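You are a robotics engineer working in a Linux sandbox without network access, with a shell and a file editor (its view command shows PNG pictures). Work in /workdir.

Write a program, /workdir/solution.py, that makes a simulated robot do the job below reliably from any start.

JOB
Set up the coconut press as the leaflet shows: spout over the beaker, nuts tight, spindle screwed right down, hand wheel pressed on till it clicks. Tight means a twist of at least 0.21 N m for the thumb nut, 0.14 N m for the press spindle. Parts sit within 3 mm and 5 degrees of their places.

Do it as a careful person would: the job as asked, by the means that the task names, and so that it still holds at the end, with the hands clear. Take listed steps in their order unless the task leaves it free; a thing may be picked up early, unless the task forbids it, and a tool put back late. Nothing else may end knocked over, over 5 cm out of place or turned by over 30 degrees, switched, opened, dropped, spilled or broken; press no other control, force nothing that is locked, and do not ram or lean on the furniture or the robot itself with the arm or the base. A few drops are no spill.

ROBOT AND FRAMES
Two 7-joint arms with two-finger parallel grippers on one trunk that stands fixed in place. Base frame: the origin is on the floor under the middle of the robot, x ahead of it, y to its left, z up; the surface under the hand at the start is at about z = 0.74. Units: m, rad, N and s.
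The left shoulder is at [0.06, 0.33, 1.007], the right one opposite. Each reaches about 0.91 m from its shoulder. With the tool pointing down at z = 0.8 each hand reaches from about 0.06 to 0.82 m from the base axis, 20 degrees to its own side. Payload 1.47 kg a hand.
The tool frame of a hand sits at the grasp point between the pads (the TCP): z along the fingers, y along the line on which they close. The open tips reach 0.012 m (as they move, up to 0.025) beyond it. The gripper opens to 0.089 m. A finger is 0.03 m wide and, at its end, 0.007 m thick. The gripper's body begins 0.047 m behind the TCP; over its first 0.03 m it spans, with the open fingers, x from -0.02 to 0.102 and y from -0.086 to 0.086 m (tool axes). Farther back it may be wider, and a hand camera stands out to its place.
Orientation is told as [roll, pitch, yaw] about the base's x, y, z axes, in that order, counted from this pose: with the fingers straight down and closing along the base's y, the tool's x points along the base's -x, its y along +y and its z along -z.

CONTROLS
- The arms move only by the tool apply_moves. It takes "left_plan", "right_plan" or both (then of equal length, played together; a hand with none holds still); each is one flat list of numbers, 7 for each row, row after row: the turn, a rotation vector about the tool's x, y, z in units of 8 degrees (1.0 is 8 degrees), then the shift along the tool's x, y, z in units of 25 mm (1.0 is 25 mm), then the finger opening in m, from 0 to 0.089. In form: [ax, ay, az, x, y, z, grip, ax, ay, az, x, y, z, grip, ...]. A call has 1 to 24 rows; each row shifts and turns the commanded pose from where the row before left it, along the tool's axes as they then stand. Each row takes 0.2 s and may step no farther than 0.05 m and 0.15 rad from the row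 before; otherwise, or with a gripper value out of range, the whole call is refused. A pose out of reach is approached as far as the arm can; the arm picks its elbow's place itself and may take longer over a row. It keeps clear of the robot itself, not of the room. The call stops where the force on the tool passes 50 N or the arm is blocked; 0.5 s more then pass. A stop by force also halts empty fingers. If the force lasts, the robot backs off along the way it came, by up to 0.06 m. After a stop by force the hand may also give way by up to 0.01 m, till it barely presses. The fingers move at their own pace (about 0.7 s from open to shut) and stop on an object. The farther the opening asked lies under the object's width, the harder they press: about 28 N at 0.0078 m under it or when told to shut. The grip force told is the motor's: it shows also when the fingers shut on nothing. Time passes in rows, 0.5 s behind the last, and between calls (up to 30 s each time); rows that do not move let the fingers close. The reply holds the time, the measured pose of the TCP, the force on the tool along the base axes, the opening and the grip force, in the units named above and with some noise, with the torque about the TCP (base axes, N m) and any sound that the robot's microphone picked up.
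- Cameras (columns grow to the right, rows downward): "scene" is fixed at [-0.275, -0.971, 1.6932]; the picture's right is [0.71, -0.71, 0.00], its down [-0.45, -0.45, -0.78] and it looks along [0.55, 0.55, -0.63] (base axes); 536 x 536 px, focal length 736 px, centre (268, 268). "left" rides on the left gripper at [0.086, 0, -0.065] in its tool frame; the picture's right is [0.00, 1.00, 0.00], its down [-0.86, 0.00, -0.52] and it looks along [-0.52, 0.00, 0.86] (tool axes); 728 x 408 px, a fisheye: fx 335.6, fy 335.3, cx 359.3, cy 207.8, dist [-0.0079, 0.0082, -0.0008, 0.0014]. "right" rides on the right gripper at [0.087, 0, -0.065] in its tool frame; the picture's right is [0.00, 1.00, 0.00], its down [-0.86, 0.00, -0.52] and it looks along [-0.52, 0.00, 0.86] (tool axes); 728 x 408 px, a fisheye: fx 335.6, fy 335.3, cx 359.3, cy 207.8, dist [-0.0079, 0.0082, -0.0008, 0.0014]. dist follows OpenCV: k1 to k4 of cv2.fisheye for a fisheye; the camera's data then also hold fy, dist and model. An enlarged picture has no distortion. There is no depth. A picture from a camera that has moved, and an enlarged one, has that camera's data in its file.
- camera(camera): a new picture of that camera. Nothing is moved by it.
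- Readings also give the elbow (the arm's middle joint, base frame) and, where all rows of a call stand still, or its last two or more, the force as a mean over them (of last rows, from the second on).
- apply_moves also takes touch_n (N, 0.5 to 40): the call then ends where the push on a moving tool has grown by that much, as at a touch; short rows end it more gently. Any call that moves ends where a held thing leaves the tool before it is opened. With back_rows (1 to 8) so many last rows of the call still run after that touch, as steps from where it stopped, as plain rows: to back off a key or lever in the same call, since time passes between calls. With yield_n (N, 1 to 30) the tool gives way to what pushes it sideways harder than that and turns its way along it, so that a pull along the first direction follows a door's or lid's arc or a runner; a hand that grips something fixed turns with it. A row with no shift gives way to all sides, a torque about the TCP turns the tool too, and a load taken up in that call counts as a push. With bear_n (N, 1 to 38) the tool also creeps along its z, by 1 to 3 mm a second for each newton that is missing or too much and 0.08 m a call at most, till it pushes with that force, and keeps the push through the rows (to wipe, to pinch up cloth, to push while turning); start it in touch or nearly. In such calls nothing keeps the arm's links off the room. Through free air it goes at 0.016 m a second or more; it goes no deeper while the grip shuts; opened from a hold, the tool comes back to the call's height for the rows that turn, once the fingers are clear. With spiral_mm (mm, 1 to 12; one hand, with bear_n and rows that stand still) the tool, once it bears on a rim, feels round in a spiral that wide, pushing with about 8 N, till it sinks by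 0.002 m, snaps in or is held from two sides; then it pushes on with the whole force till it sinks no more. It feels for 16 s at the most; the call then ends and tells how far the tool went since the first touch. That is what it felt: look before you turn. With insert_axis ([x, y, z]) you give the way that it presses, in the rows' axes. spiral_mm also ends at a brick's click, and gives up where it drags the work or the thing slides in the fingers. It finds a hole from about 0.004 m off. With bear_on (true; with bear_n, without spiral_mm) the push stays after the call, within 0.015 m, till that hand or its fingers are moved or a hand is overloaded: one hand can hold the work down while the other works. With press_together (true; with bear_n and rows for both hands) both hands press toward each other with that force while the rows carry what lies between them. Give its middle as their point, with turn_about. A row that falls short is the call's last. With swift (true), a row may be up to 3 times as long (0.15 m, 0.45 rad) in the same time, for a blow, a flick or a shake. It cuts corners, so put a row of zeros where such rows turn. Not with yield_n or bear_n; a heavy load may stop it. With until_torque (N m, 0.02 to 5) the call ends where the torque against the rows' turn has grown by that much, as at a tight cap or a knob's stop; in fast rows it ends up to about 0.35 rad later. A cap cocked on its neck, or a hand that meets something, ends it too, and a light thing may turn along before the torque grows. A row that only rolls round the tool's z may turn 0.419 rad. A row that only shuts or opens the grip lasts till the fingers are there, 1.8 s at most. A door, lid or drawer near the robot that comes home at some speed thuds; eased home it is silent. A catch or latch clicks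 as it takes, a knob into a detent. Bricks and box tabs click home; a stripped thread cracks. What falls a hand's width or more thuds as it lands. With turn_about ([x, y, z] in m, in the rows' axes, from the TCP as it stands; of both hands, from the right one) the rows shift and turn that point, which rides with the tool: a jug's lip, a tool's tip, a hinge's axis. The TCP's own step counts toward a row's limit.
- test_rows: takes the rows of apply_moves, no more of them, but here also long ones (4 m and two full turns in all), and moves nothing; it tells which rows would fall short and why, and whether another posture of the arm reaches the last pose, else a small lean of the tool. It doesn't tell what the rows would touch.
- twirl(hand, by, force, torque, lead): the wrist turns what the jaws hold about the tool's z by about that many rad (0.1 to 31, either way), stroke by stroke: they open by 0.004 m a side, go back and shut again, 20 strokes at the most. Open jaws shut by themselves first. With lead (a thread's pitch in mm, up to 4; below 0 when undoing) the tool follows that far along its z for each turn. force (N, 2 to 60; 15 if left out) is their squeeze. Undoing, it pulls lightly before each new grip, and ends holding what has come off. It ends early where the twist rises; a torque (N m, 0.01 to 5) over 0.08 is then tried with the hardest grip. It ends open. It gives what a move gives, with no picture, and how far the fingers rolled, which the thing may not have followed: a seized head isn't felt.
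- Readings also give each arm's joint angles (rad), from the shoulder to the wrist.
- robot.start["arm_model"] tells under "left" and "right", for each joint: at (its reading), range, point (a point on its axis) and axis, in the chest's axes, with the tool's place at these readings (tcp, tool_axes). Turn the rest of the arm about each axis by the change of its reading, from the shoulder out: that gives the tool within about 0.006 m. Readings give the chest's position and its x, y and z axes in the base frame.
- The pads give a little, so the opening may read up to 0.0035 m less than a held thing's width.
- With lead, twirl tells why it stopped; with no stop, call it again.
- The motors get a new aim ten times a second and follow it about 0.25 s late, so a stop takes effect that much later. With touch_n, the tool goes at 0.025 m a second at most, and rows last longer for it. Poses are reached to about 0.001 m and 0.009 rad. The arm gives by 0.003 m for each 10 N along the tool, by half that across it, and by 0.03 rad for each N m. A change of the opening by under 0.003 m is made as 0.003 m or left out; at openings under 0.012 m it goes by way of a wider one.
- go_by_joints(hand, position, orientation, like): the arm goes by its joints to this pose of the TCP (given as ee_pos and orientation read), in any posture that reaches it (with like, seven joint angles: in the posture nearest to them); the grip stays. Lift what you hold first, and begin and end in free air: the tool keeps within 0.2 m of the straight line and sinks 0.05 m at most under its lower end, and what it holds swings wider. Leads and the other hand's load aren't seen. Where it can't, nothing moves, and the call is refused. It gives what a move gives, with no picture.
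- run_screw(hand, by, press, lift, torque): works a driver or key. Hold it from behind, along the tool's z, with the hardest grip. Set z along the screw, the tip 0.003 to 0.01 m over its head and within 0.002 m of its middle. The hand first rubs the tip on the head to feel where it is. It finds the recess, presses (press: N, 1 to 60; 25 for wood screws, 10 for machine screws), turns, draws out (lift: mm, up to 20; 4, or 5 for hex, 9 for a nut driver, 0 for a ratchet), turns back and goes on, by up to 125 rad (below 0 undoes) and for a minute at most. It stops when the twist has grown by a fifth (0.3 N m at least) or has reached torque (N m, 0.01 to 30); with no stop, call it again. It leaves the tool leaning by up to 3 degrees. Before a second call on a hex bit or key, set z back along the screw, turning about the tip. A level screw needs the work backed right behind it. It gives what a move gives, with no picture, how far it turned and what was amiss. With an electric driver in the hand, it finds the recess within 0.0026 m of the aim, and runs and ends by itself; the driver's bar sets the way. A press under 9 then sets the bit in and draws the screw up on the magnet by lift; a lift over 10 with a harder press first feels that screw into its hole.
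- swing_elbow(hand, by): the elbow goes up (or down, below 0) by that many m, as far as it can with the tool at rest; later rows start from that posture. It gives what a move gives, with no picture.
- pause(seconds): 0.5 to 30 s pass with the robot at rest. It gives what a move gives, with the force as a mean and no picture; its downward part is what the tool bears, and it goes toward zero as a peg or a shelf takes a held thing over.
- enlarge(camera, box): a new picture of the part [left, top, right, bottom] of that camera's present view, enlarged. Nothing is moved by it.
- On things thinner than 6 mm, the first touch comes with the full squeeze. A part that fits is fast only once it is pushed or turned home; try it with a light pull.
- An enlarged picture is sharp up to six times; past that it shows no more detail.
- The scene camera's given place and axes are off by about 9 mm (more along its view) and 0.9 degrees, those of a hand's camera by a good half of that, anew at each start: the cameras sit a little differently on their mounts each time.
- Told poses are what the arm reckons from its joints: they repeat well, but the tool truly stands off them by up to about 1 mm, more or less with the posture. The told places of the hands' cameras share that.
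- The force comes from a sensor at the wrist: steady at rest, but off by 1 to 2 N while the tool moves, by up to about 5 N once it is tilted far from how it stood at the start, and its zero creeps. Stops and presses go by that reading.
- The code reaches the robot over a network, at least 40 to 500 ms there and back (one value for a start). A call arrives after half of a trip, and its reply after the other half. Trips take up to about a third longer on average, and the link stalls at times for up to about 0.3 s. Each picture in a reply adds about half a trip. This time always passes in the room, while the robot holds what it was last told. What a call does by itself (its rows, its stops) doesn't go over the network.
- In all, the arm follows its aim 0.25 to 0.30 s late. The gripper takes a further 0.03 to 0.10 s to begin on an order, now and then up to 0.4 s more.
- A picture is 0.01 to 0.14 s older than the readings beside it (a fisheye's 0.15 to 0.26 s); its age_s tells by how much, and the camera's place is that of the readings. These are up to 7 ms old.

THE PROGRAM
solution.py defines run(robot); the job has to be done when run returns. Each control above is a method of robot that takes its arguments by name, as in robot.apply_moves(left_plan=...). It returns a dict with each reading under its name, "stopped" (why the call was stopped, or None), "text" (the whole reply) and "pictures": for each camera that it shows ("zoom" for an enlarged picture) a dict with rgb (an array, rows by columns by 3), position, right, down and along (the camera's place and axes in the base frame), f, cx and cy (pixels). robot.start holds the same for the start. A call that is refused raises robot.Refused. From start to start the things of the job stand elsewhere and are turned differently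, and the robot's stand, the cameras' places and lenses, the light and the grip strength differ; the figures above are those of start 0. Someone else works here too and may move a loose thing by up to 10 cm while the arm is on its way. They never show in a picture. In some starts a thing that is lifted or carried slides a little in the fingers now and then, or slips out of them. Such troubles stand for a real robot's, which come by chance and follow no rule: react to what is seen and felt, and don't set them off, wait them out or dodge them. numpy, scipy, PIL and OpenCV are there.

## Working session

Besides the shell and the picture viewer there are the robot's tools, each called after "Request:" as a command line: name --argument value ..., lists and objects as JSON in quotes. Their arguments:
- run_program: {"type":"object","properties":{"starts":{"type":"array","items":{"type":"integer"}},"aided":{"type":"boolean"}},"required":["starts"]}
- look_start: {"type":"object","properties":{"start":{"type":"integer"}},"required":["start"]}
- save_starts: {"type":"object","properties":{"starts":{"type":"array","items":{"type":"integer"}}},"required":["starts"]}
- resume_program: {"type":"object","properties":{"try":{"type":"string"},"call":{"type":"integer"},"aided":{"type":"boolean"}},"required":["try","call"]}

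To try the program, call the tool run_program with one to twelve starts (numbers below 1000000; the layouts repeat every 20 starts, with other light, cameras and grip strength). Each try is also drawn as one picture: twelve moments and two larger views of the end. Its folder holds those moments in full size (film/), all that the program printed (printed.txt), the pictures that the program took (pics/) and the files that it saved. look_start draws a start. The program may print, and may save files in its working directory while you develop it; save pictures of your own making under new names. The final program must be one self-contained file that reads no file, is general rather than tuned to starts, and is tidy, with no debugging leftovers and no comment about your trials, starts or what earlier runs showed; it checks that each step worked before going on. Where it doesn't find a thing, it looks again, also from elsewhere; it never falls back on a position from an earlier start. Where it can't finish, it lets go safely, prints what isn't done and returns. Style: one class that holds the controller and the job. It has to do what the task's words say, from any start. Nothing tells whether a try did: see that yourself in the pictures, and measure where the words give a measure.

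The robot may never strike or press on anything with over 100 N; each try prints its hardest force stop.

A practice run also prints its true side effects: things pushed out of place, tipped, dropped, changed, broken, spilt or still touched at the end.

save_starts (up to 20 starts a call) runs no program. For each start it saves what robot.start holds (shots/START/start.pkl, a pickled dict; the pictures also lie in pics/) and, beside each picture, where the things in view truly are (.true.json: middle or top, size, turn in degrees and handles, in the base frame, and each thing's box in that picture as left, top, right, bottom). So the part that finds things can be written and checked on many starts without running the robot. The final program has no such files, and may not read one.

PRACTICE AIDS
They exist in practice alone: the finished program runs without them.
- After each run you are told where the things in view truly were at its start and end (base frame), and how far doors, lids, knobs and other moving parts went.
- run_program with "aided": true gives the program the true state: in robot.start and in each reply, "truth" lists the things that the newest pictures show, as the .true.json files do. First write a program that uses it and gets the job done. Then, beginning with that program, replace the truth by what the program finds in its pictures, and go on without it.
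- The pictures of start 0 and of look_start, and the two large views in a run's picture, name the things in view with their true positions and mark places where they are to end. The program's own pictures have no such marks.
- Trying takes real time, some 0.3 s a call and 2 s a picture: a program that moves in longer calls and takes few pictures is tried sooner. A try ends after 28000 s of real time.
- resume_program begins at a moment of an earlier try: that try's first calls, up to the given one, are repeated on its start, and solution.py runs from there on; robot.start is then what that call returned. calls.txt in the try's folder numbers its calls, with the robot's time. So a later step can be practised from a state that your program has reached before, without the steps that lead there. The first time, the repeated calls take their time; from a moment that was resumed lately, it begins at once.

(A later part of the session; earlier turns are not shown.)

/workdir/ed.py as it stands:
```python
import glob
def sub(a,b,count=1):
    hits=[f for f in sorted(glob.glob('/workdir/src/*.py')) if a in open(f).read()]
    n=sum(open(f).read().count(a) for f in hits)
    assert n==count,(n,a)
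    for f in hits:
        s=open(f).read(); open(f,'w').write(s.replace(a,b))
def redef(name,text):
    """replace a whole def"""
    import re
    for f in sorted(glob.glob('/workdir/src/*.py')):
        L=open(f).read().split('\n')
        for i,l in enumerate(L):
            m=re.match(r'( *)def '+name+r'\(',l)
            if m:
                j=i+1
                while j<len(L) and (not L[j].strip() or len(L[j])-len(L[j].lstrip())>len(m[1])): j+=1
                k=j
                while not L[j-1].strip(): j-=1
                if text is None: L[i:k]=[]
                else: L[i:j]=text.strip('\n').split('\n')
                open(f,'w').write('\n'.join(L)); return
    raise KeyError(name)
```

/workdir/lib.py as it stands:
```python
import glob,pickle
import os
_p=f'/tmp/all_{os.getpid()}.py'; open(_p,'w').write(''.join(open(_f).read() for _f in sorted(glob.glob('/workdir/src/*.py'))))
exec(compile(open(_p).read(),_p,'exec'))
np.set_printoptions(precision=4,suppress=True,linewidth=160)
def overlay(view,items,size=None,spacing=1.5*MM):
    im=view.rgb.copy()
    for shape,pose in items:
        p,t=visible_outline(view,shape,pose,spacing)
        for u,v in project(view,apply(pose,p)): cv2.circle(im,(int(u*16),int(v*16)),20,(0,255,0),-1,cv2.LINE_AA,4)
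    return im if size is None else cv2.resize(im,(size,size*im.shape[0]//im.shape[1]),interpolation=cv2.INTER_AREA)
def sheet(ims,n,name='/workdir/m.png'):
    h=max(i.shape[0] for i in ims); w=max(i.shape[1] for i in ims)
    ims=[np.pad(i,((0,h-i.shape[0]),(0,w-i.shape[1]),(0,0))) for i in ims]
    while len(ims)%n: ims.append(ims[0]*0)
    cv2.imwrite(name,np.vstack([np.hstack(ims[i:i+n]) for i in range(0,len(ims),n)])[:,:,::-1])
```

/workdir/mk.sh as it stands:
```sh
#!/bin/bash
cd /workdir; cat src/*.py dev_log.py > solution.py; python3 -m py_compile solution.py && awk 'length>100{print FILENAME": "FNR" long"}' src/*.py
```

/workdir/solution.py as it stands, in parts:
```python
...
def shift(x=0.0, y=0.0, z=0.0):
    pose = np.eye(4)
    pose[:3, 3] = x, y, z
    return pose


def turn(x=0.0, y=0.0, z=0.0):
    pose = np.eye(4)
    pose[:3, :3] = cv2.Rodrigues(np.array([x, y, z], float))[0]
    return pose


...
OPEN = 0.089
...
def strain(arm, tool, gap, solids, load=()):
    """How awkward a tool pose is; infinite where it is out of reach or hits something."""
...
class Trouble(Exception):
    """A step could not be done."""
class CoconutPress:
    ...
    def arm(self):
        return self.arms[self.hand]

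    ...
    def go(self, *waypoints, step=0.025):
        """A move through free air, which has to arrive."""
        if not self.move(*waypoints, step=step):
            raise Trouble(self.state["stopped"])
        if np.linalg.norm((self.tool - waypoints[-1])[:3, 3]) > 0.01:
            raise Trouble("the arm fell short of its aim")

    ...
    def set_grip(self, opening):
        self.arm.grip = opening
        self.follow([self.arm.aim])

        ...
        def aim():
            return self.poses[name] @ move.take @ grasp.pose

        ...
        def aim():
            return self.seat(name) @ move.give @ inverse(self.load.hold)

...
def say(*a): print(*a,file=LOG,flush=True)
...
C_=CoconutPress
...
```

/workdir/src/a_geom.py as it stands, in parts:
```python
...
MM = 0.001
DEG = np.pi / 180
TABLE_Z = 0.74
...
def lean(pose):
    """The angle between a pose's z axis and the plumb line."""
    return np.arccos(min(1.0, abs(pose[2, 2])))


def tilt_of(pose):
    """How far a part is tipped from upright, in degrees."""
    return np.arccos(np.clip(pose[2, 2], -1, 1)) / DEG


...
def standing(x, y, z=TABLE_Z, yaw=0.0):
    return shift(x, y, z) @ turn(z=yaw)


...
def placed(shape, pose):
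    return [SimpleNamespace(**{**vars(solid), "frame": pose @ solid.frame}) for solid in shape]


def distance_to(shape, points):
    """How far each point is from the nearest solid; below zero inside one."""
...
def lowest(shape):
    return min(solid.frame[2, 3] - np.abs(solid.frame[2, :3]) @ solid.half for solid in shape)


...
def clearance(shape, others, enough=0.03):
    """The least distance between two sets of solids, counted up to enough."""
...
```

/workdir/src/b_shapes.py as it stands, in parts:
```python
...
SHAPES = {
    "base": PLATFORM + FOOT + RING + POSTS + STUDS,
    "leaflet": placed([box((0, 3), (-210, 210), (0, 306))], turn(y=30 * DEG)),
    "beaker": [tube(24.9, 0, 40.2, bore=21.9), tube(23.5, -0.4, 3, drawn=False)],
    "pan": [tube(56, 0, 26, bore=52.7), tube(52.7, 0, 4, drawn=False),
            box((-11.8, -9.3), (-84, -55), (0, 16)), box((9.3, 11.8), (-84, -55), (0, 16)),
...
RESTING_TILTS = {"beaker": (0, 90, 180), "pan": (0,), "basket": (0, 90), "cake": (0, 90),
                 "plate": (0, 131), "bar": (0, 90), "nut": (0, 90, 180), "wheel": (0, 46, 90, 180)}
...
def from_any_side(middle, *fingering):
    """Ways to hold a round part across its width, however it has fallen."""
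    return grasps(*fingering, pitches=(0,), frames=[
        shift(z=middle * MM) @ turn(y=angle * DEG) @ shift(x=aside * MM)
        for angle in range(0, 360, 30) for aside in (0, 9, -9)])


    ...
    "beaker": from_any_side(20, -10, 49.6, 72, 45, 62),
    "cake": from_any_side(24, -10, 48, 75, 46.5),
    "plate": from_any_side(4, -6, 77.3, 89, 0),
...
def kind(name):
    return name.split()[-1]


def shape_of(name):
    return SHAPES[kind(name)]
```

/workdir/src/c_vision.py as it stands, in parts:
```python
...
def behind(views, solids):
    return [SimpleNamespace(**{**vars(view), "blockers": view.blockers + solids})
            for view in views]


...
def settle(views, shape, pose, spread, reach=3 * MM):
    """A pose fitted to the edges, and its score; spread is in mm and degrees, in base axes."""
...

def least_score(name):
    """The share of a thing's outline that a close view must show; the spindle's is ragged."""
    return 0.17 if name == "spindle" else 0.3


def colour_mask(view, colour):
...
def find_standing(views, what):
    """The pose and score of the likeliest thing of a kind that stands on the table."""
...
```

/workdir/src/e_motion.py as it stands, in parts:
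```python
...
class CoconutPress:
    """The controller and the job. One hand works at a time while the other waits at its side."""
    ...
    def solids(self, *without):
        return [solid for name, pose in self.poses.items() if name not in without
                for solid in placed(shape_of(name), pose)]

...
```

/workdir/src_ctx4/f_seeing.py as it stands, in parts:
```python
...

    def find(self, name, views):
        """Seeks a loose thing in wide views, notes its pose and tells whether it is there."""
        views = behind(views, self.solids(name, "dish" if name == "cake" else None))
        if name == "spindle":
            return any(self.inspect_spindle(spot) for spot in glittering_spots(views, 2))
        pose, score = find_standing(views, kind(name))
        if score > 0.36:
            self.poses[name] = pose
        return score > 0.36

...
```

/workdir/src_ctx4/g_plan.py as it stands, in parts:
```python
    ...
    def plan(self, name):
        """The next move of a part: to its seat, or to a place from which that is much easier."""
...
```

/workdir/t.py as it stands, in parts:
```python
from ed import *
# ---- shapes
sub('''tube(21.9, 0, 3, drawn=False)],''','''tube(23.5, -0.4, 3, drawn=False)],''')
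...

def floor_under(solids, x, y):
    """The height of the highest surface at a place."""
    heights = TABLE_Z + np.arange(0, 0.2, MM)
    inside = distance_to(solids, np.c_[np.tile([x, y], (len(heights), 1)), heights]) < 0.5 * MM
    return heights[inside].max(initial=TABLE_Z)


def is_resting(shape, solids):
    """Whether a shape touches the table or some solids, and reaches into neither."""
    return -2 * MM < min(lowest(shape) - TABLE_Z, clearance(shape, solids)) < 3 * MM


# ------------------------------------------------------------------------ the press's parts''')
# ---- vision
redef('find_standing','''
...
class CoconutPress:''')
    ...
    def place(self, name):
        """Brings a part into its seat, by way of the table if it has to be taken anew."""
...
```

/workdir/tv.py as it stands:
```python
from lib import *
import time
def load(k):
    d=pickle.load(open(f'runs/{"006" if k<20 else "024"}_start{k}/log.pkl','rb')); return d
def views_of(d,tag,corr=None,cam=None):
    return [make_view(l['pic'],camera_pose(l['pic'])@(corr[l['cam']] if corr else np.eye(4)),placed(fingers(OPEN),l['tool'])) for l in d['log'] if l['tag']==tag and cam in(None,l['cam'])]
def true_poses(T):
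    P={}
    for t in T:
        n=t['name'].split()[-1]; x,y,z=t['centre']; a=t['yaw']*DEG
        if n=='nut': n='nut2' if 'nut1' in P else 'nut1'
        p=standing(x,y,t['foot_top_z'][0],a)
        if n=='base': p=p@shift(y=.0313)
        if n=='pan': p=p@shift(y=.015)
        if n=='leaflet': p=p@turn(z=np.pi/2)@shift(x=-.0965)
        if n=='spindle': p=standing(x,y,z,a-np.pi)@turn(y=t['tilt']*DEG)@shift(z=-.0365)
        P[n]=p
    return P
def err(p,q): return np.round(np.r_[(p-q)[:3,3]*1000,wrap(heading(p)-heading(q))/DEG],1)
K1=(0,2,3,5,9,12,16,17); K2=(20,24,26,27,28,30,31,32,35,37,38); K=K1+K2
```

```bash
cd /workdir && python3 - <<'EOF'
s=open('t.py').read()
open('t2.py','w').write('from ed import *\n'+s[s.index('# ---- vision'):])
open('src/a_geom.py','a').write('''

def floor_under(solids, x, y):
    """The height of the highest surface at a place."""
    heights = TABLE_Z + np.arange(0, 0.2, MM)
    inside = distance_to(solids, np.c_[np.tile([x, y], (len(heights), 1)), heights]) < 0.5 * MM
    return heights[inside].max(initial=TABLE_Z)


def is_resting(shape, solids):
    """Whether a shape touches the table or some solids, and reaches into neither."""
    return -2 * MM < min(lowest(shape) - TABLE_Z, clearance(shape, solids)) < 3 * MM

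''')
EOF
python3 t2.py && ./mk.sh && (python3 tv2.py 0 > o0 & python3 tv2.py 1 > o1; wait; cat o0 o1 | sed 's/ t[0-9]*//g; s/ 0\./ ./g')
```

```text
src/c_vision.py: 511 long
0 base 2/0 leaf 1 bar .69:1 pan .42:0/-0 bask .61:1 plat .56:2 whee .71:2 beak .52:2 cake .51:0 nut .61:1 nut .57:1 hold .46:2/1 dish -2 spot 7
3 base 1/-0 leaf 2 bar .62:1 pan .44:1/1 bask .58:1 plat .63:1 whee .68:0 beak .54:1 cake .54:1 nut .62:1 nut .60:1 hold .64:0/-0 dish -1 spot 2
9 base 5/0 leaf 2 bar .60:1 pan .38:1/-0 bask .60:1 plat .63:1 whee .65:1 beak .50:0 cake .59:1 nut .61:1 nut .55:2 hold .60:1/-0 dish 0 spot 3
16 base 4/0 leaf 3 bar .59:2 pan .39:1/-0 bask .52:3 plat .68:1 whee .63:1 beak .56:1 cake .48:1 nut .66:0 nut .58:1 hold .64:1/-0 dish -0 spot 2
20 base 4/0 leaf 1 bar .68:1 pan .40:1/0 bask .61:1 plat .54:2 whee .71:1 beak .50:1 cake .48:2 nut .62:1 nut .61:1 hold .46:2/0 dish 1 spot 7 .15:15/74 .30:0/74 .42:1/74
26 base 2/2 leaf 4 bar .63:1 pan .39:1/1 bask .57:2 plat .70:1 whee .69:1 beak .53:0 cake .55:1 nut .60:0 nut .58:1 hold .59:1/0 dish 0 spot 2 .31:1/81 .34:1/81 .35:1/81
28 base 7/0 leaf 2 bar .69:1 pan .43:1/0 bask .67:1 plat .60:0 whee .69:0 beak .56:2 cake .58:1 nut .62:1 nut .62:1 hold .60:0/0 dish -2 spot 2 .23:2/81 .35:1/81 .31:1/81
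31 base 5/0 leaf 8 bar .68:1 pan .45:0/-0 bask .60:1 plat .58:2 whee .72:1 beak .54:1 cake .50:0 nut .62:1 nut .60:1 hold .67:1/0 dish -1 spot 1 .27:2/81 .36:1/81 .27:1/81
35 base 3/-1 leaf 4 bar .68:1 pan .40:0/-1 bask .54:1 plat .70:1 whee .72:1 beak .58:1 cake .54:2 nut .63:1 nut .56:1 hold .66:1/-0 dish -1 spot 2 .42:1/81 .29:1/81 .33:1/81
38 base 8/0 leaf 3 bar .59:3 pan .39:1/-1 bask .58:2 plat .66:1 whee .61:1 beak .47:2 cake .49:1 nut .49:1 nut .48:1 hold .63:1/-1 dish -2 spot 0 .33:1/81 .39:2/81 .33:1/81
2 base 4/-0 leaf 2 bar .65:0 pan .42:1/1 bask .59:1 plat .65:1 whee .73:1 beak .55:1 cake .51:1 nut .67:1 nut .60:1 hold .59:1/-0 dish -1 spot 1
5 base 4/0 leaf 3 bar .59:2 pan .42:1/0 bask .59:1 plat .61:1 whee .66:2 beak .50:0 cake .49:1 nut .53:2 nut .53:3 hold .55:2/0 dish 0 spot 3
12 base 2/-0 leaf 2 bar .66:1 pan .41:1/-1 bask .60:1 plat .69:0 whee .65:1 beak .52:1 cake .53:0 nut .61:1 nut .59:1 hold .47:0/0 dish 1 spot 4
17 base 8/0 leaf 3 bar .64:1 pan .41:2/0 bask .57:1 plat .55:3 whee .68:1 beak .49:4 cake .47:4 nut .62:1 nut .55:2 hold .56:1/-0 dish -3 spot 4
24 base 14/0 leaf 4 bar .69:1 pan .43:1/0 bask .63:1 plat .60:1 whee .65:1 beak .56:1 cake .54:2 nut .60:1 nut .55:1 hold .61:1/0 dish -2 spot 3 .36:2/81 .35:1/81 .29:1/81
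27 base 3/-0 leaf 10 bar .56:1 pan .39:1/-0 bask .65:1 plat .62:1 whee .61:1 beak .44:2 cake .48:1 nut .59:1 nut .55:1 hold .64:1/0 dish -1 spot 1 .31:1/81 .41:1/81 .27:1/81
30 base 5/2 leaf 2 bar .62:1 pan .40:1/1 bask .61:1 plat .65:1 whee .63:1 beak .51:1 cake .48:1 nut .60:1 nut .60:1 hold .65:0/-0 dish -0 spot 3 .26:1/81 .36:1/81 .20:1/81
32 base 7/1 leaf 2 bar .66:1 pan .38:1/-1 bask .57:2 plat .67:1 whee .65:1 beak .44:0 cake .48:1 nut .59:1 nut .57:1 hold .47:1/-0 dish 1 spot 5 .40:1/74 .35:1/74 .46:2/74
37 base 3/-0 leaf 3 bar .65:1 pan .46:1/-0 bask .62:1 plat .58:1 whee .71:1 beak .53:1 cake .44:1 nut .59:0 nut .55:1 hold .60:1/-0 dish 0 spot 7 .25:2/81 .43:1/88 .25:2/88
```

```bash
cd /workdir && cat > t.py <<'EOF'
from ed import *
redef('least_score','''
def least_score(name):
    """The share of a thing's outline that a view must show; shiny things show less of theirs."""
    return {"spindle": 0.17, "pan": 0.26}.get(name, 0.3)
''')
sub('''        if score > 0.33:
            self.poses[name] = pose
        return score > 0.33
''','''        return self.accept(name, pose, score)
''')
sub('''        pose, score = find_standing(behind(views, self.solids(name)), kind(name))
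        return self.accept(name, pose, score)
''','''        return self.accept(name, *find_standing(behind(views, self.solids(name)), kind(name)))
''')
sub('''        if score > 1.15 * least_score(name):
            self.poses[name] = pose
            self.unsure.discard(name)
        return name not in self.unsure
''','''        return self.accept(name, pose, score)
''')
sub('''    def find(self, name, views):''','''    def accept(self, name, pose, score):
        found = score > 1.15 * least_score(name)
        if found:
            self.poses[name] = pose
            self.unsure.discard(name)
        return found

    def find(self, name, views):''')
sub('''                pose, score = refine(views, what, settle(views, shape, guess, FREE, 6 * MM)[0], FREE)
''','''                leaning = settle(views, shape, guess, FREE, 6 * MM)[0]
                pose, score = refine(views, what, leaning, FREE)
''')
EOF
python3 t.py; ./mk.sh; cat > tp2.py <<'EOF'
from tv import *
import sys
s0=pickle.load(open('shots/1/start.pkl','rb'))
for k in map(int,sys.argv[1:]):
    rng=np.random.default_rng(k)
    d=load(k); T=true_poses(d['truth']); j=CoconutPress(SimpleNamespace(start=s0))
    T['first nut']=T.pop('nut1'); T['second nut']=T.pop('nut2')
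    j.poses={n:p for n,p in T.items() if kind(n) in SHAPES}
    j.table=cv2.convexHull(np.float32([p[:2,3] for p in j.poses.values()]))
    for n,tilt in (('beaker',90),('beaker',180),('basket',90),('cake',90),('plate',131),('bar',90),('first nut',180),('wheel',46),('wheel',180)):
        old=j.poses[n]
        while True:
            w=ways_to_rest(kind(n),standing(*(old[:2,3]+rng.normal(0,.03,2))),tilt,5); p=w[rng.integers(len(w))]
            if clearance(placed(shape_of(n),p),j.solids(n))>.002: break
        j.poses[n]=p; o=f'{k} {n} {tilt} at {np.round(p[:2,3],2)} dir {np.arctan2(p[1,2],p[0,2])/DEG:.0f} clr {clearance(placed(shape_of(n),p),j.solids(n))*1000:.0f}:'
        for it in range(4):
            t=time.time()
            try: r=j.plan(n)
            except Trouble as e: o+=f' FAIL({time.time()-t:.0f}s)'; break
            o+=f" {r.hand[0]} {r.cost:.1f} lean {lean(j.poses[n]@r.take@r.grasp.pose)/DEG:.0f}>{lean(r.goal@r.give@r.grasp.pose)/DEG:.0f} tilt {tilt_of(r.goal):.0f} ({time.time()-t:.0f}s);"
            j.poses[n]=r.goal; j.hand=r.hand
            if tilt_of(r.goal)<60: break
        j.poses[n]=old
        print(o,flush=True)
EOF
(timeout 560 python3 tp2.py 3 5 > o0 & timeout 560 python3 tp2.py 9 17 > o1; wait; cat o0 o1)
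```

```text
3 beaker 90 at [0.42 0.08] dir -25 clr 3: l 1.0 lean 15>52 tilt 45 (28s);
3 beaker 180 at [0.36 0.13] dir -90 clr 30: l 0.7 lean 30>61 tilt 90 (25s); l 1.1 lean 61>30 tilt 0 (27s);
3 basket 90 at [0.7  0.39] dir -165 clr 30: FAIL(0s)
3 cake 90 at [0.59 0.38] dir -0 clr 4: l 1.1 lean 30>47 tilt 45 (8s);
3 plate 131 at [0.4  0.04] dir -105 clr 30: l 0.5 lean 16>41 tilt 90 (48s); l 0.6 lean 33>28 tilt 45 (42s);
3 bar 90 at [ 0.71 -0.35] dir 15 clr 30: r 1.1 lean 0>35 tilt 55 (1s);
3 first nut 180 at [ 0.44 -0.45] dir -90 clr 30: r 1.2 lean 60>30 tilt 90 (4s); r 1.6 lean 15>47 tilt 45 (5s);
3 wheel 46 at [ 0.4  -0.21] dir 140 clr 30: r 0.5 lean 31>30 tilt 0 (37s);
3 wheel 180 at [ 0.35 -0.22] dir -90 clr 30: r 0.6 lean 30>61 tilt 90 (17s); r 0.8 lean 61>30 tilt 0 (21s);
5 beaker 90 at [ 0.33 -0.03] dir 75 clr 19: r 0.9 lean 33>60 tilt 0 (25s);
5 beaker 180 at [0.38 0.06] dir -90 clr 30: r 0.8 lean 60>33 tilt 90 (20s); l 1.0 lean 60>30 tilt 0 (20s);
5 basket 90 at [0.68 0.49] dir 95 clr 30: FAIL(0s)
5 cake 90 at [0.33 0.34] dir 80 clr 11: l 1.3 lean 33>60 tilt 0 (12s);
5 plate 131 at [ 0.4  -0.04] dir -130 clr 14: r 0.6 lean 27>33 tilt 90 (35s); l 2.3 lean 61>30 tilt 0 (19s);
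5 bar 90 at [ 0.74 -0.2 ] dir -55 clr 30: r 1.0 lean 0>35 tilt 55 (1s);
5 first nut 180 at [ 0.31 -0.16] dir -90 clr 30: l 1.3 lean 60>30 tilt 90 (6s); r 0.9 lean 30>60 tilt 0 (7s);
5 wheel 46 at [ 0.52 -0.28] dir -45 clr 30: r 0.5 lean 18>30 tilt 0 (22s);
5 wheel 180 at [ 0.56 -0.3 ] dir -90 clr 30: r 0.6 lean 30>61 tilt 90 (7s); r 0.7 lean 60>30 tilt 0 (27s);
9 beaker 90 at [0.33 0.28] dir -50 clr 30: l 0.8 lean 15>52 tilt 45 (19s);
9 beaker 180 at [0.39 0.29] dir -90 clr 30: l 0.8 lean 30>61 tilt 90 (15s); l 1.2 lean 30>60 tilt 0 (22s);
9 basket 90 at [0.76 0.38] dir 125 clr 30: l 2.0 lean 64>30 tilt 0 (5s);
9 cake 90 at [0.37 0.43] dir -115 clr 17: l 1.1 lean 33>60 tilt 0 (13s);
9 plate 131 at [0.65 0.05] dir 30 clr 30: l 0.6 lean 16>41 tilt 90 (22s); l 0.5 lean 45>52 tilt 45 (17s);
9 bar 90 at [ 0.59 -0.31] dir 60 clr 30: r 0.7 lean 0>35 tilt 55 (1s);
9 first nut 180 at [ 0.5 -0.2] dir -90 clr 30: l 1.8 lean 60>30 tilt 90 (10s); r 1.9 lean 30>60 tilt 0 (8s);
9 wheel 46 at [ 0.48 -0.36] dir -40 clr 30: r 0.5 lean 18>30 tilt 0 (32s);
9 wheel 180 at [ 0.49 -0.3 ] dir -90 clr 30: r 0.8 lean 30>61 tilt 90 (11s); r 1.0 lean 60>30 tilt 0 (29s);
17 beaker 90 at [0.29 0.1 ] dir 70 clr 30: l 2.6 lean 61>30 tilt 0 (8s);
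17 beaker 180 at [0.23 0.05] dir -90 clr 17: l 0.9 lean 30>60 tilt 90 (11s); l 1.0 lean 33>60 tilt 0 (14s);
17 basket 90 at [0.58 0.33] dir 110 clr 30: l 2.0 lean 64>30 tilt 0 (3s);
17 cake 90 at [0.37 0.21] dir 25 clr 5: l 1.1 lean 33>60 tilt 0 (11s);
17 plate 131 at [0.22 0.01] dir 150 clr 30: l 0.6 lean 27>41 tilt 90 (27s); l 3.7 lean 61>30 tilt 0 (15s);
17 bar 90 at [ 0.5  -0.23] dir 40 clr 29: r 0.9 lean 0>35 tilt 55 (1s);
17 first nut 180 at [ 0.23 -0.4 ] dir -90 clr 30: FAIL(2s)
17 wheel 46 at [ 0.51 -0.46] dir 55 clr 30: r 0.5 lean 24>30 tilt 0 (28s);
17 wheel 180 at [ 0.6  -0.42] dir -90 clr 30: r 0.6 lean 30>61 tilt 90 (9s); r 1.1 lean 60>30 tilt 0 (15s);
```

```bash
cd /workdir && cat > t.py <<'EOF'
from ed import *
sub('''(0, 55 if name == "bar" else 45, 90)''','''(0, 55 if name in ("bar", "plate") else 30, 90)''')
sub('''            if tilt < tilt_of(source) - 20 or tilt in RESTING_TILTS[kind(name)]:
''','''            if tilt < min(90, tilt_of(source) - 20) or tilt in RESTING_TILTS[kind(name)]:
''')
sub('''    "cake": from_any_side(''','''    "basket": from_any_side(31, -3, 85, 89, 80),
    "cake": from_any_side(''')
EOF
python3 t.py; cat > dev_drop.py <<'EOF'


def run(robot,_run=run):
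    rng=np.random.default_rng(int(abs(sum(robot.start['left_ee_pos'])+sum(robot.start['right_ee_pos']))*1e4))
    names=['beaker','beaker','beaker','pan','basket','basket','cake','plate','bar','first nut','spindle','wheel','wheel']
    todo=set(rng.choice(names,2)); say('DROPS',todo); print('drops',*todo)
    pick,lower=C_.pick,C_.lower_cake
    def pick2(j,name,move):
        pick(j,name,move)
        if name in todo:
            todo.discard(name); a=rng.uniform(0,45)
            for s in (1,-1):
                g=j.arm.aim@turn(y=s*a*DEG)
                if np.isfinite(strain(j.arm,g,OPEN,j.solids(),placed(shape_of(name),j.load.hold))): j.go(g); break
            say('DROP',name,round(lean(j.tool)/DEG)); j.set_grip(OPEN); raise Trouble('test drop')
    def lower2(j,goal):
        d=rng.choice([0,-4,4]); say('CAKE OFF',d); lower(j,goal@shift(x=d*MM))
    C_.pick,C_.lower_cake=pick2,lower2
    _run(robot)
EOF
./mk.sh; cat dev_drop.py >> solution.py
```

```text
(no output)
```

Request:
run_program --starts '[4,6,7,8,10,12,13,14,15,18,19]' --aided true

```text
start 4: the program ran to its end; ended at 1913 s after 911 calls; force stops 0; side effects: none; picture: runs/029_start4/film.png
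truly, at the start (base frame, m): coconut press base middle [0.509, -0.066, 0.838], turned 79.0 degrees; milk beaker middle [0.369, 0.141, 0.76], turned -9.0 degrees; spout pan middle [0.558, 0.164, 0.753], turned -110.0 degrees; press basket middle [0.551, 0.345, 0.771], turned 91.0 degrees; grated coconut cake middle [0.367, 0.275, 0.768], turned -100.0 degrees; pressing plate middle [0.335, 0.023, 0.759], turned 7.0 degrees; cross bar middle [0.745, -0.332, 0.75], turned 19.0 degrees; thumb nut middle [0.409, -0.293, 0.748], turned -152.0 degrees; thumb nut middle [0.334, -0.459, 0.748], turned -55.0 degrees; press spindle middle [0.569, -0.345, 0.752], turned -15.0 degrees; hand wheel middle [0.463, -0.476, 0.756], turned 26.0 degrees; spindle holder middle [0.475, -0.26, 0.755], turned -90.0 degrees; leaflet middle [0.787, 0.028, 0.873], turned -87.0 degrees; coconut dish middle [0.367, 0.275, 0.745], turned -100.0 degrees
truly, at the end (base frame, m): coconut press base middle [0.509, -0.066, 0.838], turned 79.0 degrees; milk beaker middle [0.57, -0.078, 0.775], turned -74.0 degrees; spout pan middle [0.493, -0.063, 0.819], turned 79.0 degrees; press basket middle [0.479, -0.06, 0.841], turned 65.0 degrees; pressing plate middle [0.478, -0.06, 0.877], turned -64.0 degrees; cross bar middle [0.478, -0.06, 0.912], turned 79.0 degrees; thumb nut middle [0.463, -0.141, 0.926], turned -145.0 degrees; thumb nut middle [0.494, 0.02, 0.926], turned -121.0 degrees; press spindle middle [0.478, -0.06, 0.933], turned -94.0 degrees; hand wheel middle [0.478, -0.06, 0.973], turned 76.0 degrees; coconut dish middle [0.367, 0.276, 0.745], turned -100.0 degrees; spindle holder middle [0.475, -0.26, 0.755], turned -90.0 degrees
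drops first nut beaker
Trouble with the beaker: test drop.
Trouble with the beaker: stopped in row 11 (right hand): the held thing left the tool; the commanded pose is now the measured one.
Trouble with the plate: stopped in row 6 (right hand): the held thing left the tool; the commanded pose is now the measured one.
Trouble with the plate: stopped in row 5 (right hand): the held thing left the tool; the commanded pose is now the measured one.
Trouble with the first nut: test drop.
The press is set up.

start 6: the program ran to its end; ended at 367 s after 155 calls; force stops 0; side effects: none; picture: runs/029_start6/film.png
truly, at the start (base frame, m): coconut press base middle [0.542, -0.057, 0.838], turned -98.0 degrees; milk beaker middle [0.487, 0.14, 0.76], turned 157.0 degrees; spout pan middle [0.636, 0.142, 0.753], turned 103.0 degrees; press basket middle [0.602, 0.29, 0.771], turned 62.0 degrees; grated coconut cake middle [0.449, 0.288, 0.768], turned -102.0 degrees; pressing plate middle [0.367, -0.134, 0.759], turned -166.0 degrees; cross bar middle [0.664, -0.331, 0.75], turned -86.0 degrees; thumb nut middle [0.436, -0.329, 0.748], turned 152.0 degrees; thumb nut middle [0.403, -0.425, 0.748], turned 113.0 degrees; press spindle middle [0.497, -0.179, 0.752], turned 176.0 degrees; hand wheel middle [0.568, -0.364, 0.756], turned 91.0 degrees; coconut dish middle [0.449, 0.288, 0.745], turned -102.0 degrees; spindle holder middle [0.525, -0.26, 0.755], turned -90.0 degrees; leaflet middle [0.841, 0.081, 0.873], turned -90.0 degrees
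truly, at the end (base frame, m): coconut press base middle [0.542, -0.057, 0.838], turned -98.0 degrees; milk beaker middle [0.395, 0.171, 0.765], turned 73.0 degrees; spout pan middle [0.636, 0.142, 0.753], turned 103.0 degrees; press basket middle [0.602, 0.29, 0.771], turned 62.0 degrees; grated coconut cake middle [0.449, 0.288, 0.768], turned -102.0 degrees; pressing plate middle [0.367, -0.134, 0.759], turned -166.0 degrees; cross bar middle [0.664, -0.331, 0.75], turned -86.0 degrees; thumb nut middle [0.436, -0.329, 0.748], turned 152.0 degrees; thumb nut middle [0.403, -0.425, 0.748], turned 113.0 degrees; press spindle middle [0.497, -0.179, 0.752], turned 176.0 degrees; hand wheel middle [0.568, -0.364, 0.756], turned 91.0 degrees; coconut dish middle [0.449, 0.288, 0.745], turned -102.0 degrees; spindle holder middle [0.525, -0.26, 0.755], turned -90.0 degrees
drops beaker
Trouble with the beaker: test drop.
Trouble with the beaker: the arm fell short of its aim.
Trouble with the beaker: the arm fell short of its aim.
Trouble with the beaker: the arm fell short of its aim.
Trouble with the beaker: the arm fell short of its aim.
Trouble with the beaker: the arm fell short of its aim.
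Stopped: the beaker could not be fitted. Not done: beaker, pan, basket, cake, plate, bar, first nut, second nut, spindle, wheel.
The right hand could not be brought clear: the arm fell short of its aim.

start 7: the program ran to its end; ended at 1332 s after 717 calls; force stops 0; side effects: none; picture: runs/029_start7/film.png
truly, at the start (base frame, m): coconut press base middle [0.493, 0.111, 0.838], turned 3.0 degrees; milk beaker middle [0.339, 0.258, 0.76], turned 111.0 degrees; spout pan middle [0.484, 0.31, 0.753], turned -70.0 degrees; press basket middle [0.502, 0.535, 0.771], turned -83.0 degrees; grated coconut cake middle [0.303, 0.426, 0.768], turned -86.0 degrees; pressing plate middle [0.284, 0.163, 0.759], turned -4.0 degrees; cross bar middle [0.54, -0.251, 0.75], turned 98.0 degrees; thumb nut middle [0.304, -0.244, 0.748], turned -87.0 degrees; thumb nut middle [0.333, -0.295, 0.748], turned 88.0 degrees; press spindle middle [0.319, -0.096, 0.752], turned -31.0 degrees; hand wheel middle [0.441, -0.27, 0.756], turned 127.0 degrees; spindle holder middle [0.425, -0.16, 0.755], turned -90.0 degrees; leaflet middle [0.74, 0.179, 0.873], turned -89.0 degrees; coconut dish middle [0.303, 0.426, 0.745], turned -86.0 degrees
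truly, at the end (base frame, m): coconut press base middle [0.493, 0.111, 0.838], turned 3.0 degrees; milk beaker middle [0.496, 0.048, 0.775], turned 23.0 degrees; spout pan middle [0.493, 0.128, 0.819], turned 3.0 degrees; press basket middle [0.493, 0.143, 0.841], turned -101.0 degrees; grated coconut cake middle [0.492, 0.144, 0.834], turned -145.0 degrees; pressing plate middle [0.493, 0.143, 0.877], turned 4.0 degrees; cross bar middle [0.491, 0.142, 0.912], turned 3.0 degrees; thumb nut middle [0.573, 0.147, 0.926], turned -50.0 degrees; thumb nut middle [0.409, 0.138, 0.926], turned 124.0 degrees; press spindle middle [0.491, 0.142, 0.933], turned -71.0 degrees; hand wheel middle [0.491, 0.142, 0.973], turned 25.0 degrees; coconut dish middle [0.303, 0.426, 0.745], turned -86.0 degrees
drops plate basket
Trouble with the basket: test drop.
Trouble with the plate: test drop.
The press is set up.

start 8: the program ran to its end; ended at 3051 s after 1278 calls; force stops 0; side effects: none; picture: runs/029_start8/film.png
truly, at the start (base frame, m): coconut press base middle [0.481, -0.046, 0.838], turned -88.0 degrees; milk beaker middle [0.348, 0.127, 0.76], turned 135.0 degrees; spout pan middle [0.558, 0.181, 0.753], turned -89.0 degrees; press basket middle [0.546, 0.384, 0.771], turned -147.0 degrees; grated coconut cake middle [0.355, 0.322, 0.768], turned -97.0 degrees; pressing plate middle [0.324, -0.251, 0.759], turned -117.0 degrees; cross bar middle [0.564, -0.285, 0.75], turned -97.0 degrees; thumb nut middle [0.341, -0.431, 0.748], turned 44.0 degrees; thumb nut middle [0.292, -0.509, 0.748], turned -68.0 degrees; press spindle middle [0.419, -0.32, 0.752], turned -113.0 degrees; hand wheel middle [0.452, -0.461, 0.756], turned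 175.0 degrees; spindle holder middle [0.475, -0.26, 0.755], turned -90.0 degrees; leaflet middle [0.79, -0.024, 0.873], turned -85.0 degrees; coconut dish middle [0.355, 0.322, 0.745], turned -97.0 degrees
truly, at the end (base frame, m): coconut press base middle [0.479, -0.048, 0.838], turned -89.0 degrees; milk beaker middle [0.417, -0.048, 0.775], turned 76.0 degrees; spout pan middle [0.496, -0.048, 0.819], turned -89.0 degrees; press basket middle [0.512, -0.048, 0.841], turned 133.0 degrees; pressing plate middle [0.512, -0.047, 0.877], turned -102.0 degrees; cross bar middle [0.511, -0.047, 0.912], turned -89.0 degrees; thumb nut middle [0.511, -0.13, 0.926], turned 59.0 degrees; thumb nut middle [0.783, -0.857, 0.755], turned -31.0 degrees; press spindle middle [0.419, -0.32, 0.752], turned -113.0 degrees; hand wheel middle [0.452, -0.461, 0.756], turned 175.0 degrees; coconut dish middle [0.356, 0.322, 0.745], turned -97.0 degrees; spindle holder middle [0.475, -0.26, 0.755], turned -90.0 degrees
drops cake basket
Trouble with the basket: test drop.
Trouble with the cake: test drop.
Trouble with the second nut: stopped in row 7 (right hand): the held thing left the tool; the commanded pose is now the measured one.
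Trouble with the second nut: stopped in row 4 (right hand): the held thing left the tool; the commanded pose is now the measured one.
Trouble with the second nut: the second nut is not where it was.
Trouble with the second nut: the second nut is not where it was.
Trouble with the second nut: the second nut is not where it was.
Trouble with the second nut: the second nut is not where it was.
Stopped: the second nut could not be fitted. Not done: second nut, spindle, wheel.

start 10: the program ran to its end; ended at 1200 s after 586 calls; force stops 0; side effects: press nut1 is still touched; picture: runs/029_start10/film.png
truly, at the start (base frame, m): coconut press base middle [0.545, 0.026, 0.838], turned -13.0 degrees; milk beaker middle [0.555, 0.194, 0.76], turned 169.0 degrees; spout pan middle [0.595, 0.333, 0.753], turned -169.0 degrees; press basket middle [0.439, 0.537, 0.771], turned -113.0 degrees; grated coconut cake middle [0.418, 0.387, 0.768], turned -99.0 degrees; pressing plate middle [0.333, 0.09, 0.759], turned -69.0 degrees; cross bar middle [0.634, -0.359, 0.75], turned -5.0 degrees; thumb nut middle [0.371, -0.304, 0.748], turned 57.0 degrees; thumb nut middle [0.458, -0.272, 0.748], turned 125.0 degrees; press spindle middle [0.381, -0.145, 0.752], turned 125.0 degrees; hand wheel middle [0.643, -0.271, 0.756], turned 84.0 degrees; spindle holder middle [0.525, -0.16, 0.755], turned -90.0 degrees; coconut dish middle [0.418, 0.387, 0.745], turned -99.0 degrees; leaflet middle [0.8, 0.135, 0.873], turned -88.0 degrees
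truly, at the end (base frame, m): coconut press base middle [0.545, 0.026, 0.838], turned -13.0 degrees; milk beaker middle [0.531, -0.035, 0.775], turned 6.0 degrees; spout pan middle [0.549, 0.043, 0.819], turned -13.0 degrees; press basket middle [0.553, 0.058, 0.841], turned 130.0 degrees; pressing plate middle [0.553, 0.057, 0.877], turned -98.0 degrees; cross bar middle [0.552, 0.057, 0.912], turned -13.0 degrees; thumb nut middle [0.632, 0.038, 0.926], turned -57.0 degrees; thumb nut middle [0.307, 0.046, 0.796], turned 24.0 degrees; press spindle middle [0.381, -0.145, 0.752], turned 125.0 degrees; hand wheel middle [0.643, -0.271, 0.756], turned 84.0 degrees; spindle holder middle [0.525, -0.16, 0.755], turned -90.0 degrees; coconut dish middle [0.418, 0.387, 0.745], turned -99.0 degrees
drops first nut bar
Trouble with the bar: test drop.
Trouble with the first nut: test drop.
Trouble with the second nut: the second nut is not where it was.
Trouble with the second nut: row 1 steps farther than a row can; nothing moved.
Trouble with the second nut: row 1 steps farther than a row can; nothing moved.
Trouble with the second nut: row 1 steps farther than a row can; nothing moved.
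Trouble with the second nut: row 1 steps farther than a row can; nothing moved.
Trouble with the second nut: row 1 steps farther than a row can; nothing moved.
Stopped: the second nut could not be fitted. Not done: second nut, spindle, wheel.
The right hand could not be brought clear: row 1 steps farther than a row can; nothing moved.

start 12: the program ran to its end; ended at 2442 s after 1278 calls; force stops 0; side effects: none; picture: runs/029_start12/film.png
truly, at the start (base frame, m): coconut press base middle [0.457, 0.026, 0.838], turned -10.0 degrees; milk beaker middle [0.399, 0.264, 0.76], turned 97.0 degrees; spout pan middle [0.558, 0.294, 0.753], turned -117.0 degrees; press basket middle [0.561, 0.47, 0.771], turned 47.0 degrees; grated coconut cake middle [0.376, 0.42, 0.768], turned -91.0 degrees; pressing plate middle [0.352, -0.176, 0.759], turned -90.0 degrees; cross bar middle [0.608, -0.293, 0.75], turned -63.0 degrees; thumb nut middle [0.365, -0.293, 0.748], turned 86.0 degrees; thumb nut middle [0.366, -0.4, 0.748], turned -33.0 degrees; press spindle middle [0.493, -0.171, 0.756], turned -70.0 degrees; hand wheel middle [0.499, -0.281, 0.756], turned -98.0 degrees; spindle holder middle [0.507, -0.146, 0.755], turned -84.0 degrees
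truly, at the end (base frame, m): coconut press base middle [0.457, 0.026, 0.838], turned -10.0 degrees; milk beaker middle [0.446, -0.035, 0.775], turned 11.0 degrees; spout pan middle [0.461, 0.043, 0.819], turned -11.0 degrees; press basket middle [0.464, 0.058, 0.841], turned 56.0 degrees; pressing plate middle [0.464, 0.057, 0.877], turned -86.0 degrees; cross bar middle [0.464, 0.057, 0.912], turned -10.0 degrees; thumb nut middle [0.383, 0.072, 0.926], turned 92.0 degrees; thumb nut middle [0.544, 0.042, 0.926], turned -102.0 degrees; press spindle middle [0.464, 0.057, 0.933], turned -10.0 degrees; hand wheel middle [0.464, 0.057, 0.973], turned -141.0 degrees; coconut dish middle [0.376, 0.421, 0.745], turned -91.0 degrees
drops wheel basket
Trouble with the basket: test drop.
Trouble with the bar: stopped in row 5 (right hand): the held thing left the tool; the commanded pose is now the measured one.
Trouble with the bar: the bar doesn't go into its place.
Trouble with the bar: the bar doesn't go into its place.
Trouble with the wheel: test drop.
Trouble with the wheel: stopped in row 18 (right hand): the held thing left the tool; the commanded pose is now the measured one.
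The press is set up.

start 13: the program ran to its end; ended at 1421 s after 728 calls; force stops 0; side effects: none; picture: runs/029_start13/film.png
truly, at the start (base frame, m): coconut press base middle [0.438, -0.04, 0.838], turned -90.0 degrees; milk beaker middle [0.259, 0.173, 0.76], turned 61.0 degrees; spout pan middle [0.401, 0.157, 0.753], turned 108.0 degrees; press basket middle [0.596, 0.308, 0.771], turned -73.0 degrees; grated coconut cake middle [0.313, 0.329, 0.768], turned -102.0 degrees; pressing plate middle [0.272, -0.167, 0.759], turned 82.0 degrees; cross bar middle [0.558, -0.376, 0.75], turned -147.0 degrees; thumb nut middle [0.296, -0.296, 0.748], turned -80.0 degrees; thumb nut middle [0.294, -0.359, 0.748], turned -28.0 degrees; press spindle middle [0.403, -0.181, 0.752], turned 66.0 degrees; hand wheel middle [0.379, -0.471, 0.756], turned 60.0 degrees; spindle holder middle [0.439, -0.252, 0.755], turned -93.0 degrees; coconut dish middle [0.313, 0.329, 0.745], turned -102.0 degrees
truly, at the end (base frame, m): 
drops first nut bar
Trouble with the bar: test drop.
Trouble with the first nut: test drop.
Trouble with the second nut: the second nut is not where it was.
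Trouble with the second nut: the second nut has fallen so that no hand can right it.
Trouble with the second nut: the second nut has fallen so that no hand can right it.
Trouble with the second nut: the second nut has fallen so that no hand can right it.
Trouble with the second nut: the second nut has fallen so that no hand can right it.
Trouble with the second nut: the second nut has fallen so that no hand can right it.
Stopped: the second nut could not be fitted. Not done: second nut, spindle, wheel.

start 14: the program ran to its end; ended at 936 s after 482 calls; force stops 0; side effects: none; picture: runs/029_start14/film.png
truly, at the start (base frame, m): coconut press base middle [0.478, 0.042, 0.838], turned 44.0 degrees; milk beaker middle [0.333, 0.256, 0.76], turned -179.0 degrees; spout pan middle [0.501, 0.278, 0.753], turned -93.0 degrees; press basket middle [0.619, 0.477, 0.771], turned 83.0 degrees; grated coconut cake middle [0.4, 0.45, 0.768], turned -66.0 degrees; pressing plate middle [0.334, -0.451, 0.759], turned -9.0 degrees; cross bar middle [0.637, -0.306, 0.75], turned 134.0 degrees; thumb nut middle [0.377, -0.213, 0.748], turned 144.0 degrees; thumb nut middle [0.36, -0.294, 0.748], turned -116.0 degrees; press spindle middle [0.493, -0.287, 0.752], turned 1.0 degrees; hand wheel middle [0.432, -0.358, 0.756], turned -155.0 degrees; spindle holder middle [0.475, -0.16, 0.755], turned -90.0 degrees
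truly, at the end (base frame, m): coconut press base middle [0.478, 0.042, 0.838], turned 44.0 degrees; milk beaker middle [0.523, -0.003, 0.775], turned 136.0 degrees; spout pan middle [0.467, 0.054, 0.819], turned 45.0 degrees; press basket middle [0.456, 0.065, 0.841], turned 94.0 degrees; grated coconut cake middle [0.392, 0.451, 0.768], turned -56.0 degrees; pressing plate middle [0.334, -0.451, 0.759], turned -9.0 degrees; cross bar middle [0.637, -0.306, 0.75], turned 134.0 degrees; thumb nut middle [0.377, -0.213, 0.748], turned 144.0 degrees; thumb nut middle [0.36, -0.294, 0.748], turned -116.0 degrees; press spindle middle [0.493, -0.287, 0.752], turned 1.0 degrees; hand wheel middle [0.432, -0.358, 0.756], turned -155.0 degrees; coconut dish middle [0.398, 0.45, 0.745], turned -66.0 degrees
drops spindle basket
Trouble with the basket: test drop.
Trouble with the cake: stopped in row 7 (left hand): the held thing left the tool; the commanded pose is now the measured one.
Trouble with the cake: the cake is not where it was.
Trouble with the cake: the cake is not where it was.
Trouble with the cake: the cake is not where it was.
Trouble with the cake: the cake is not where it was.
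Trouble with the cake: the cake is not where it was.
Stopped: the cake could not be fitted. Not done: cake, plate, bar, first nut, second nut, spindle, wheel.

start 15: the program ran to its end; ended at 1162 s after 627 calls; force stops 0; side effects: none; picture: runs/029_start15/film.png
truly, at the start (base frame, m): coconut press base middle [0.507, 0.014, 0.838], turned -102.0 degrees; milk beaker middle [0.424, 0.199, 0.76], turned 81.0 degrees; spout pan middle [0.585, 0.255, 0.753], turned -92.0 degrees; press basket middle [0.636, 0.393, 0.771], turned -67.0 degrees; grated coconut cake middle [0.411, 0.324, 0.768], turned -80.0 degrees; pressing plate middle [0.418, -0.177, 0.759], turned 176.0 degrees; cross bar middle [0.754, -0.342, 0.75], turned 21.0 degrees; thumb nut middle [0.355, -0.278, 0.748], turned -99.0 degrees; thumb nut middle [0.354, -0.413, 0.748], turned -149.0 degrees; press spindle middle [0.527, -0.106, 0.752], turned -106.0 degrees; hand wheel middle [0.518, -0.365, 0.756], turned -24.0 degrees; coconut dish middle [0.411, 0.324, 0.745], turned -80.0 degrees; spindle holder middle [0.556, -0.187, 0.755], turned -74.0 degrees; leaflet middle [0.781, 0.008, 0.873], turned -91.0 degrees
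truly, at the end (base frame, m): 
drops cake first nut
Trouble with the cake: test drop.
Trouble with the first nut: test drop.
Trouble with the first nut: the first nut has fallen so that no hand can right it.
Trouble with the first nut: the first nut has fallen so that no hand can right it.
Trouble with the first nut: the first nut has fallen so that no hand can right it.
Trouble with the first nut: the first nut has fallen so that no hand can right it.
Trouble with the first nut: the first nut has fallen so that no hand can right it.
Stopped: the first nut could not be fitted. Not done: first nut, second nut, spindle, wheel.

start 18: the program ran to its end; ended at 1675 s after 803 calls; force stops 0; side effects: none; picture: runs/029_start18/film.png
truly, at the start (base frame, m): coconut press base middle [0.552, 0.055, 0.838], turned -62.0 degrees; milk beaker middle [0.351, 0.047, 0.76], turned 114.0 degrees; spout pan middle [0.607, 0.286, 0.753], turned -88.0 degrees; press basket middle [0.72, 0.421, 0.771], turned 11.0 degrees; grated coconut cake middle [0.427, 0.294, 0.768], turned -88.0 degrees; pressing plate middle [0.372, -0.155, 0.759], turned -110.0 degrees; cross bar middle [0.649, -0.208, 0.75], turned 110.0 degrees; thumb nut middle [0.374, -0.264, 0.748], turned 143.0 degrees; thumb nut middle [0.446, -0.308, 0.748], turned -46.0 degrees; press spindle middle [0.543, -0.105, 0.752], turned -95.0 degrees; hand wheel middle [0.543, -0.297, 0.756], turned -59.0 degrees; spindle holder middle [0.492, -0.157, 0.755], turned -58.0 degrees; coconut dish middle [0.427, 0.294, 0.745], turned -88.0 degrees; leaflet middle [0.849, 0.04, 0.873], turned -82.0 degrees
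truly, at the end (base frame, m): coconut press base middle [0.552, 0.055, 0.838], turned -62.0 degrees; milk beaker middle [0.497, 0.026, 0.775], turned 112.0 degrees; spout pan middle [0.567, 0.063, 0.819], turned -62.0 degrees; press basket middle [0.581, 0.07, 0.841], turned -110.0 degrees; pressing plate middle [0.581, 0.07, 0.877], turned -64.0 degrees; cross bar middle [0.58, 0.07, 0.912], turned -62.0 degrees; thumb nut middle [0.619, -0.002, 0.926], turned -76.0 degrees; thumb nut middle [0.541, 0.142, 0.926], turned -132.0 degrees; press spindle middle [0.58, 0.07, 0.933], turned -34.0 degrees; hand wheel middle [0.58, 0.07, 0.973], turned 107.0 degrees; coconut dish middle [0.427, 0.294, 0.745], turned -88.0 degrees
drops beaker wheel
Trouble with the beaker: test drop.
Trouble with the wheel: stopped in row 4 (right hand): the held thing left the tool; the commanded pose is now the measured one.
Trouble with the wheel: test drop.
The press is set up.

start 19: the program ran to its end; ended at 1467 s after 723 calls; force stops 0; side effects: none; picture: runs/029_start19/film.png
truly, at the start (base frame, m): coconut press base middle [0.573, 0.007, 0.838], turned 167.0 degrees; milk beaker middle [0.39, 0.122, 0.76], turned 125.0 degrees; spout pan middle [0.596, 0.221, 0.753], turned 4.0 degrees; press basket middle [0.724, 0.391, 0.771], turned 158.0 degrees; grated coconut cake middle [0.407, 0.272, 0.768], turned -109.0 degrees; pressing plate middle [0.387, -0.193, 0.759], turned -179.0 degrees; cross bar middle [0.68, -0.27, 0.75], turned 106.0 degrees; thumb nut middle [0.42, -0.288, 0.748], turned 65.0 degrees; thumb nut middle [0.385, -0.378, 0.748], turned -106.0 degrees; press spindle middle [0.525, -0.161, 0.752], turned -20.0 degrees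; hand wheel middle [0.491, -0.385, 0.756], turned -99.0 degrees; spindle holder middle [0.525, -0.21, 0.755], turned -90.0 degrees; coconut dish middle [0.407, 0.272, 0.745], turned -109.0 degrees; leaflet middle [0.812, 0.073, 0.873], turned -90.0 degrees
truly, at the end (base frame, m): coconut press base middle [0.573, 0.007, 0.838], turned 167.0 degrees; milk beaker middle [0.587, 0.067, 0.775], turned 52.0 degrees; spout pan middle [0.569, -0.01, 0.819], turned 168.0 degrees; press basket middle [0.565, -0.024, 0.841], turned 71.0 degrees; pressing plate middle [0.565, -0.025, 0.877], turned -159.0 degrees; cross bar middle [0.566, -0.025, 0.912], turned 167.0 degrees; thumb nut middle [0.646, -0.042, 0.926], turned -49.0 degrees; thumb nut middle [0.486, -0.006, 0.926], turned -118.0 degrees; press spindle middle [0.566, -0.025, 0.933], turned -148.0 degrees; hand wheel middle [0.566, -0.025, 0.973], turned -68.0 degrees; coconut dish middle [0.407, 0.272, 0.745], turned -109.0 degrees
drops plate spindle
Trouble with the plate: test drop.
Trouble with the spindle: test drop.
Trouble with the wheel: the arm fell short of its aim.
The press is set up.
```

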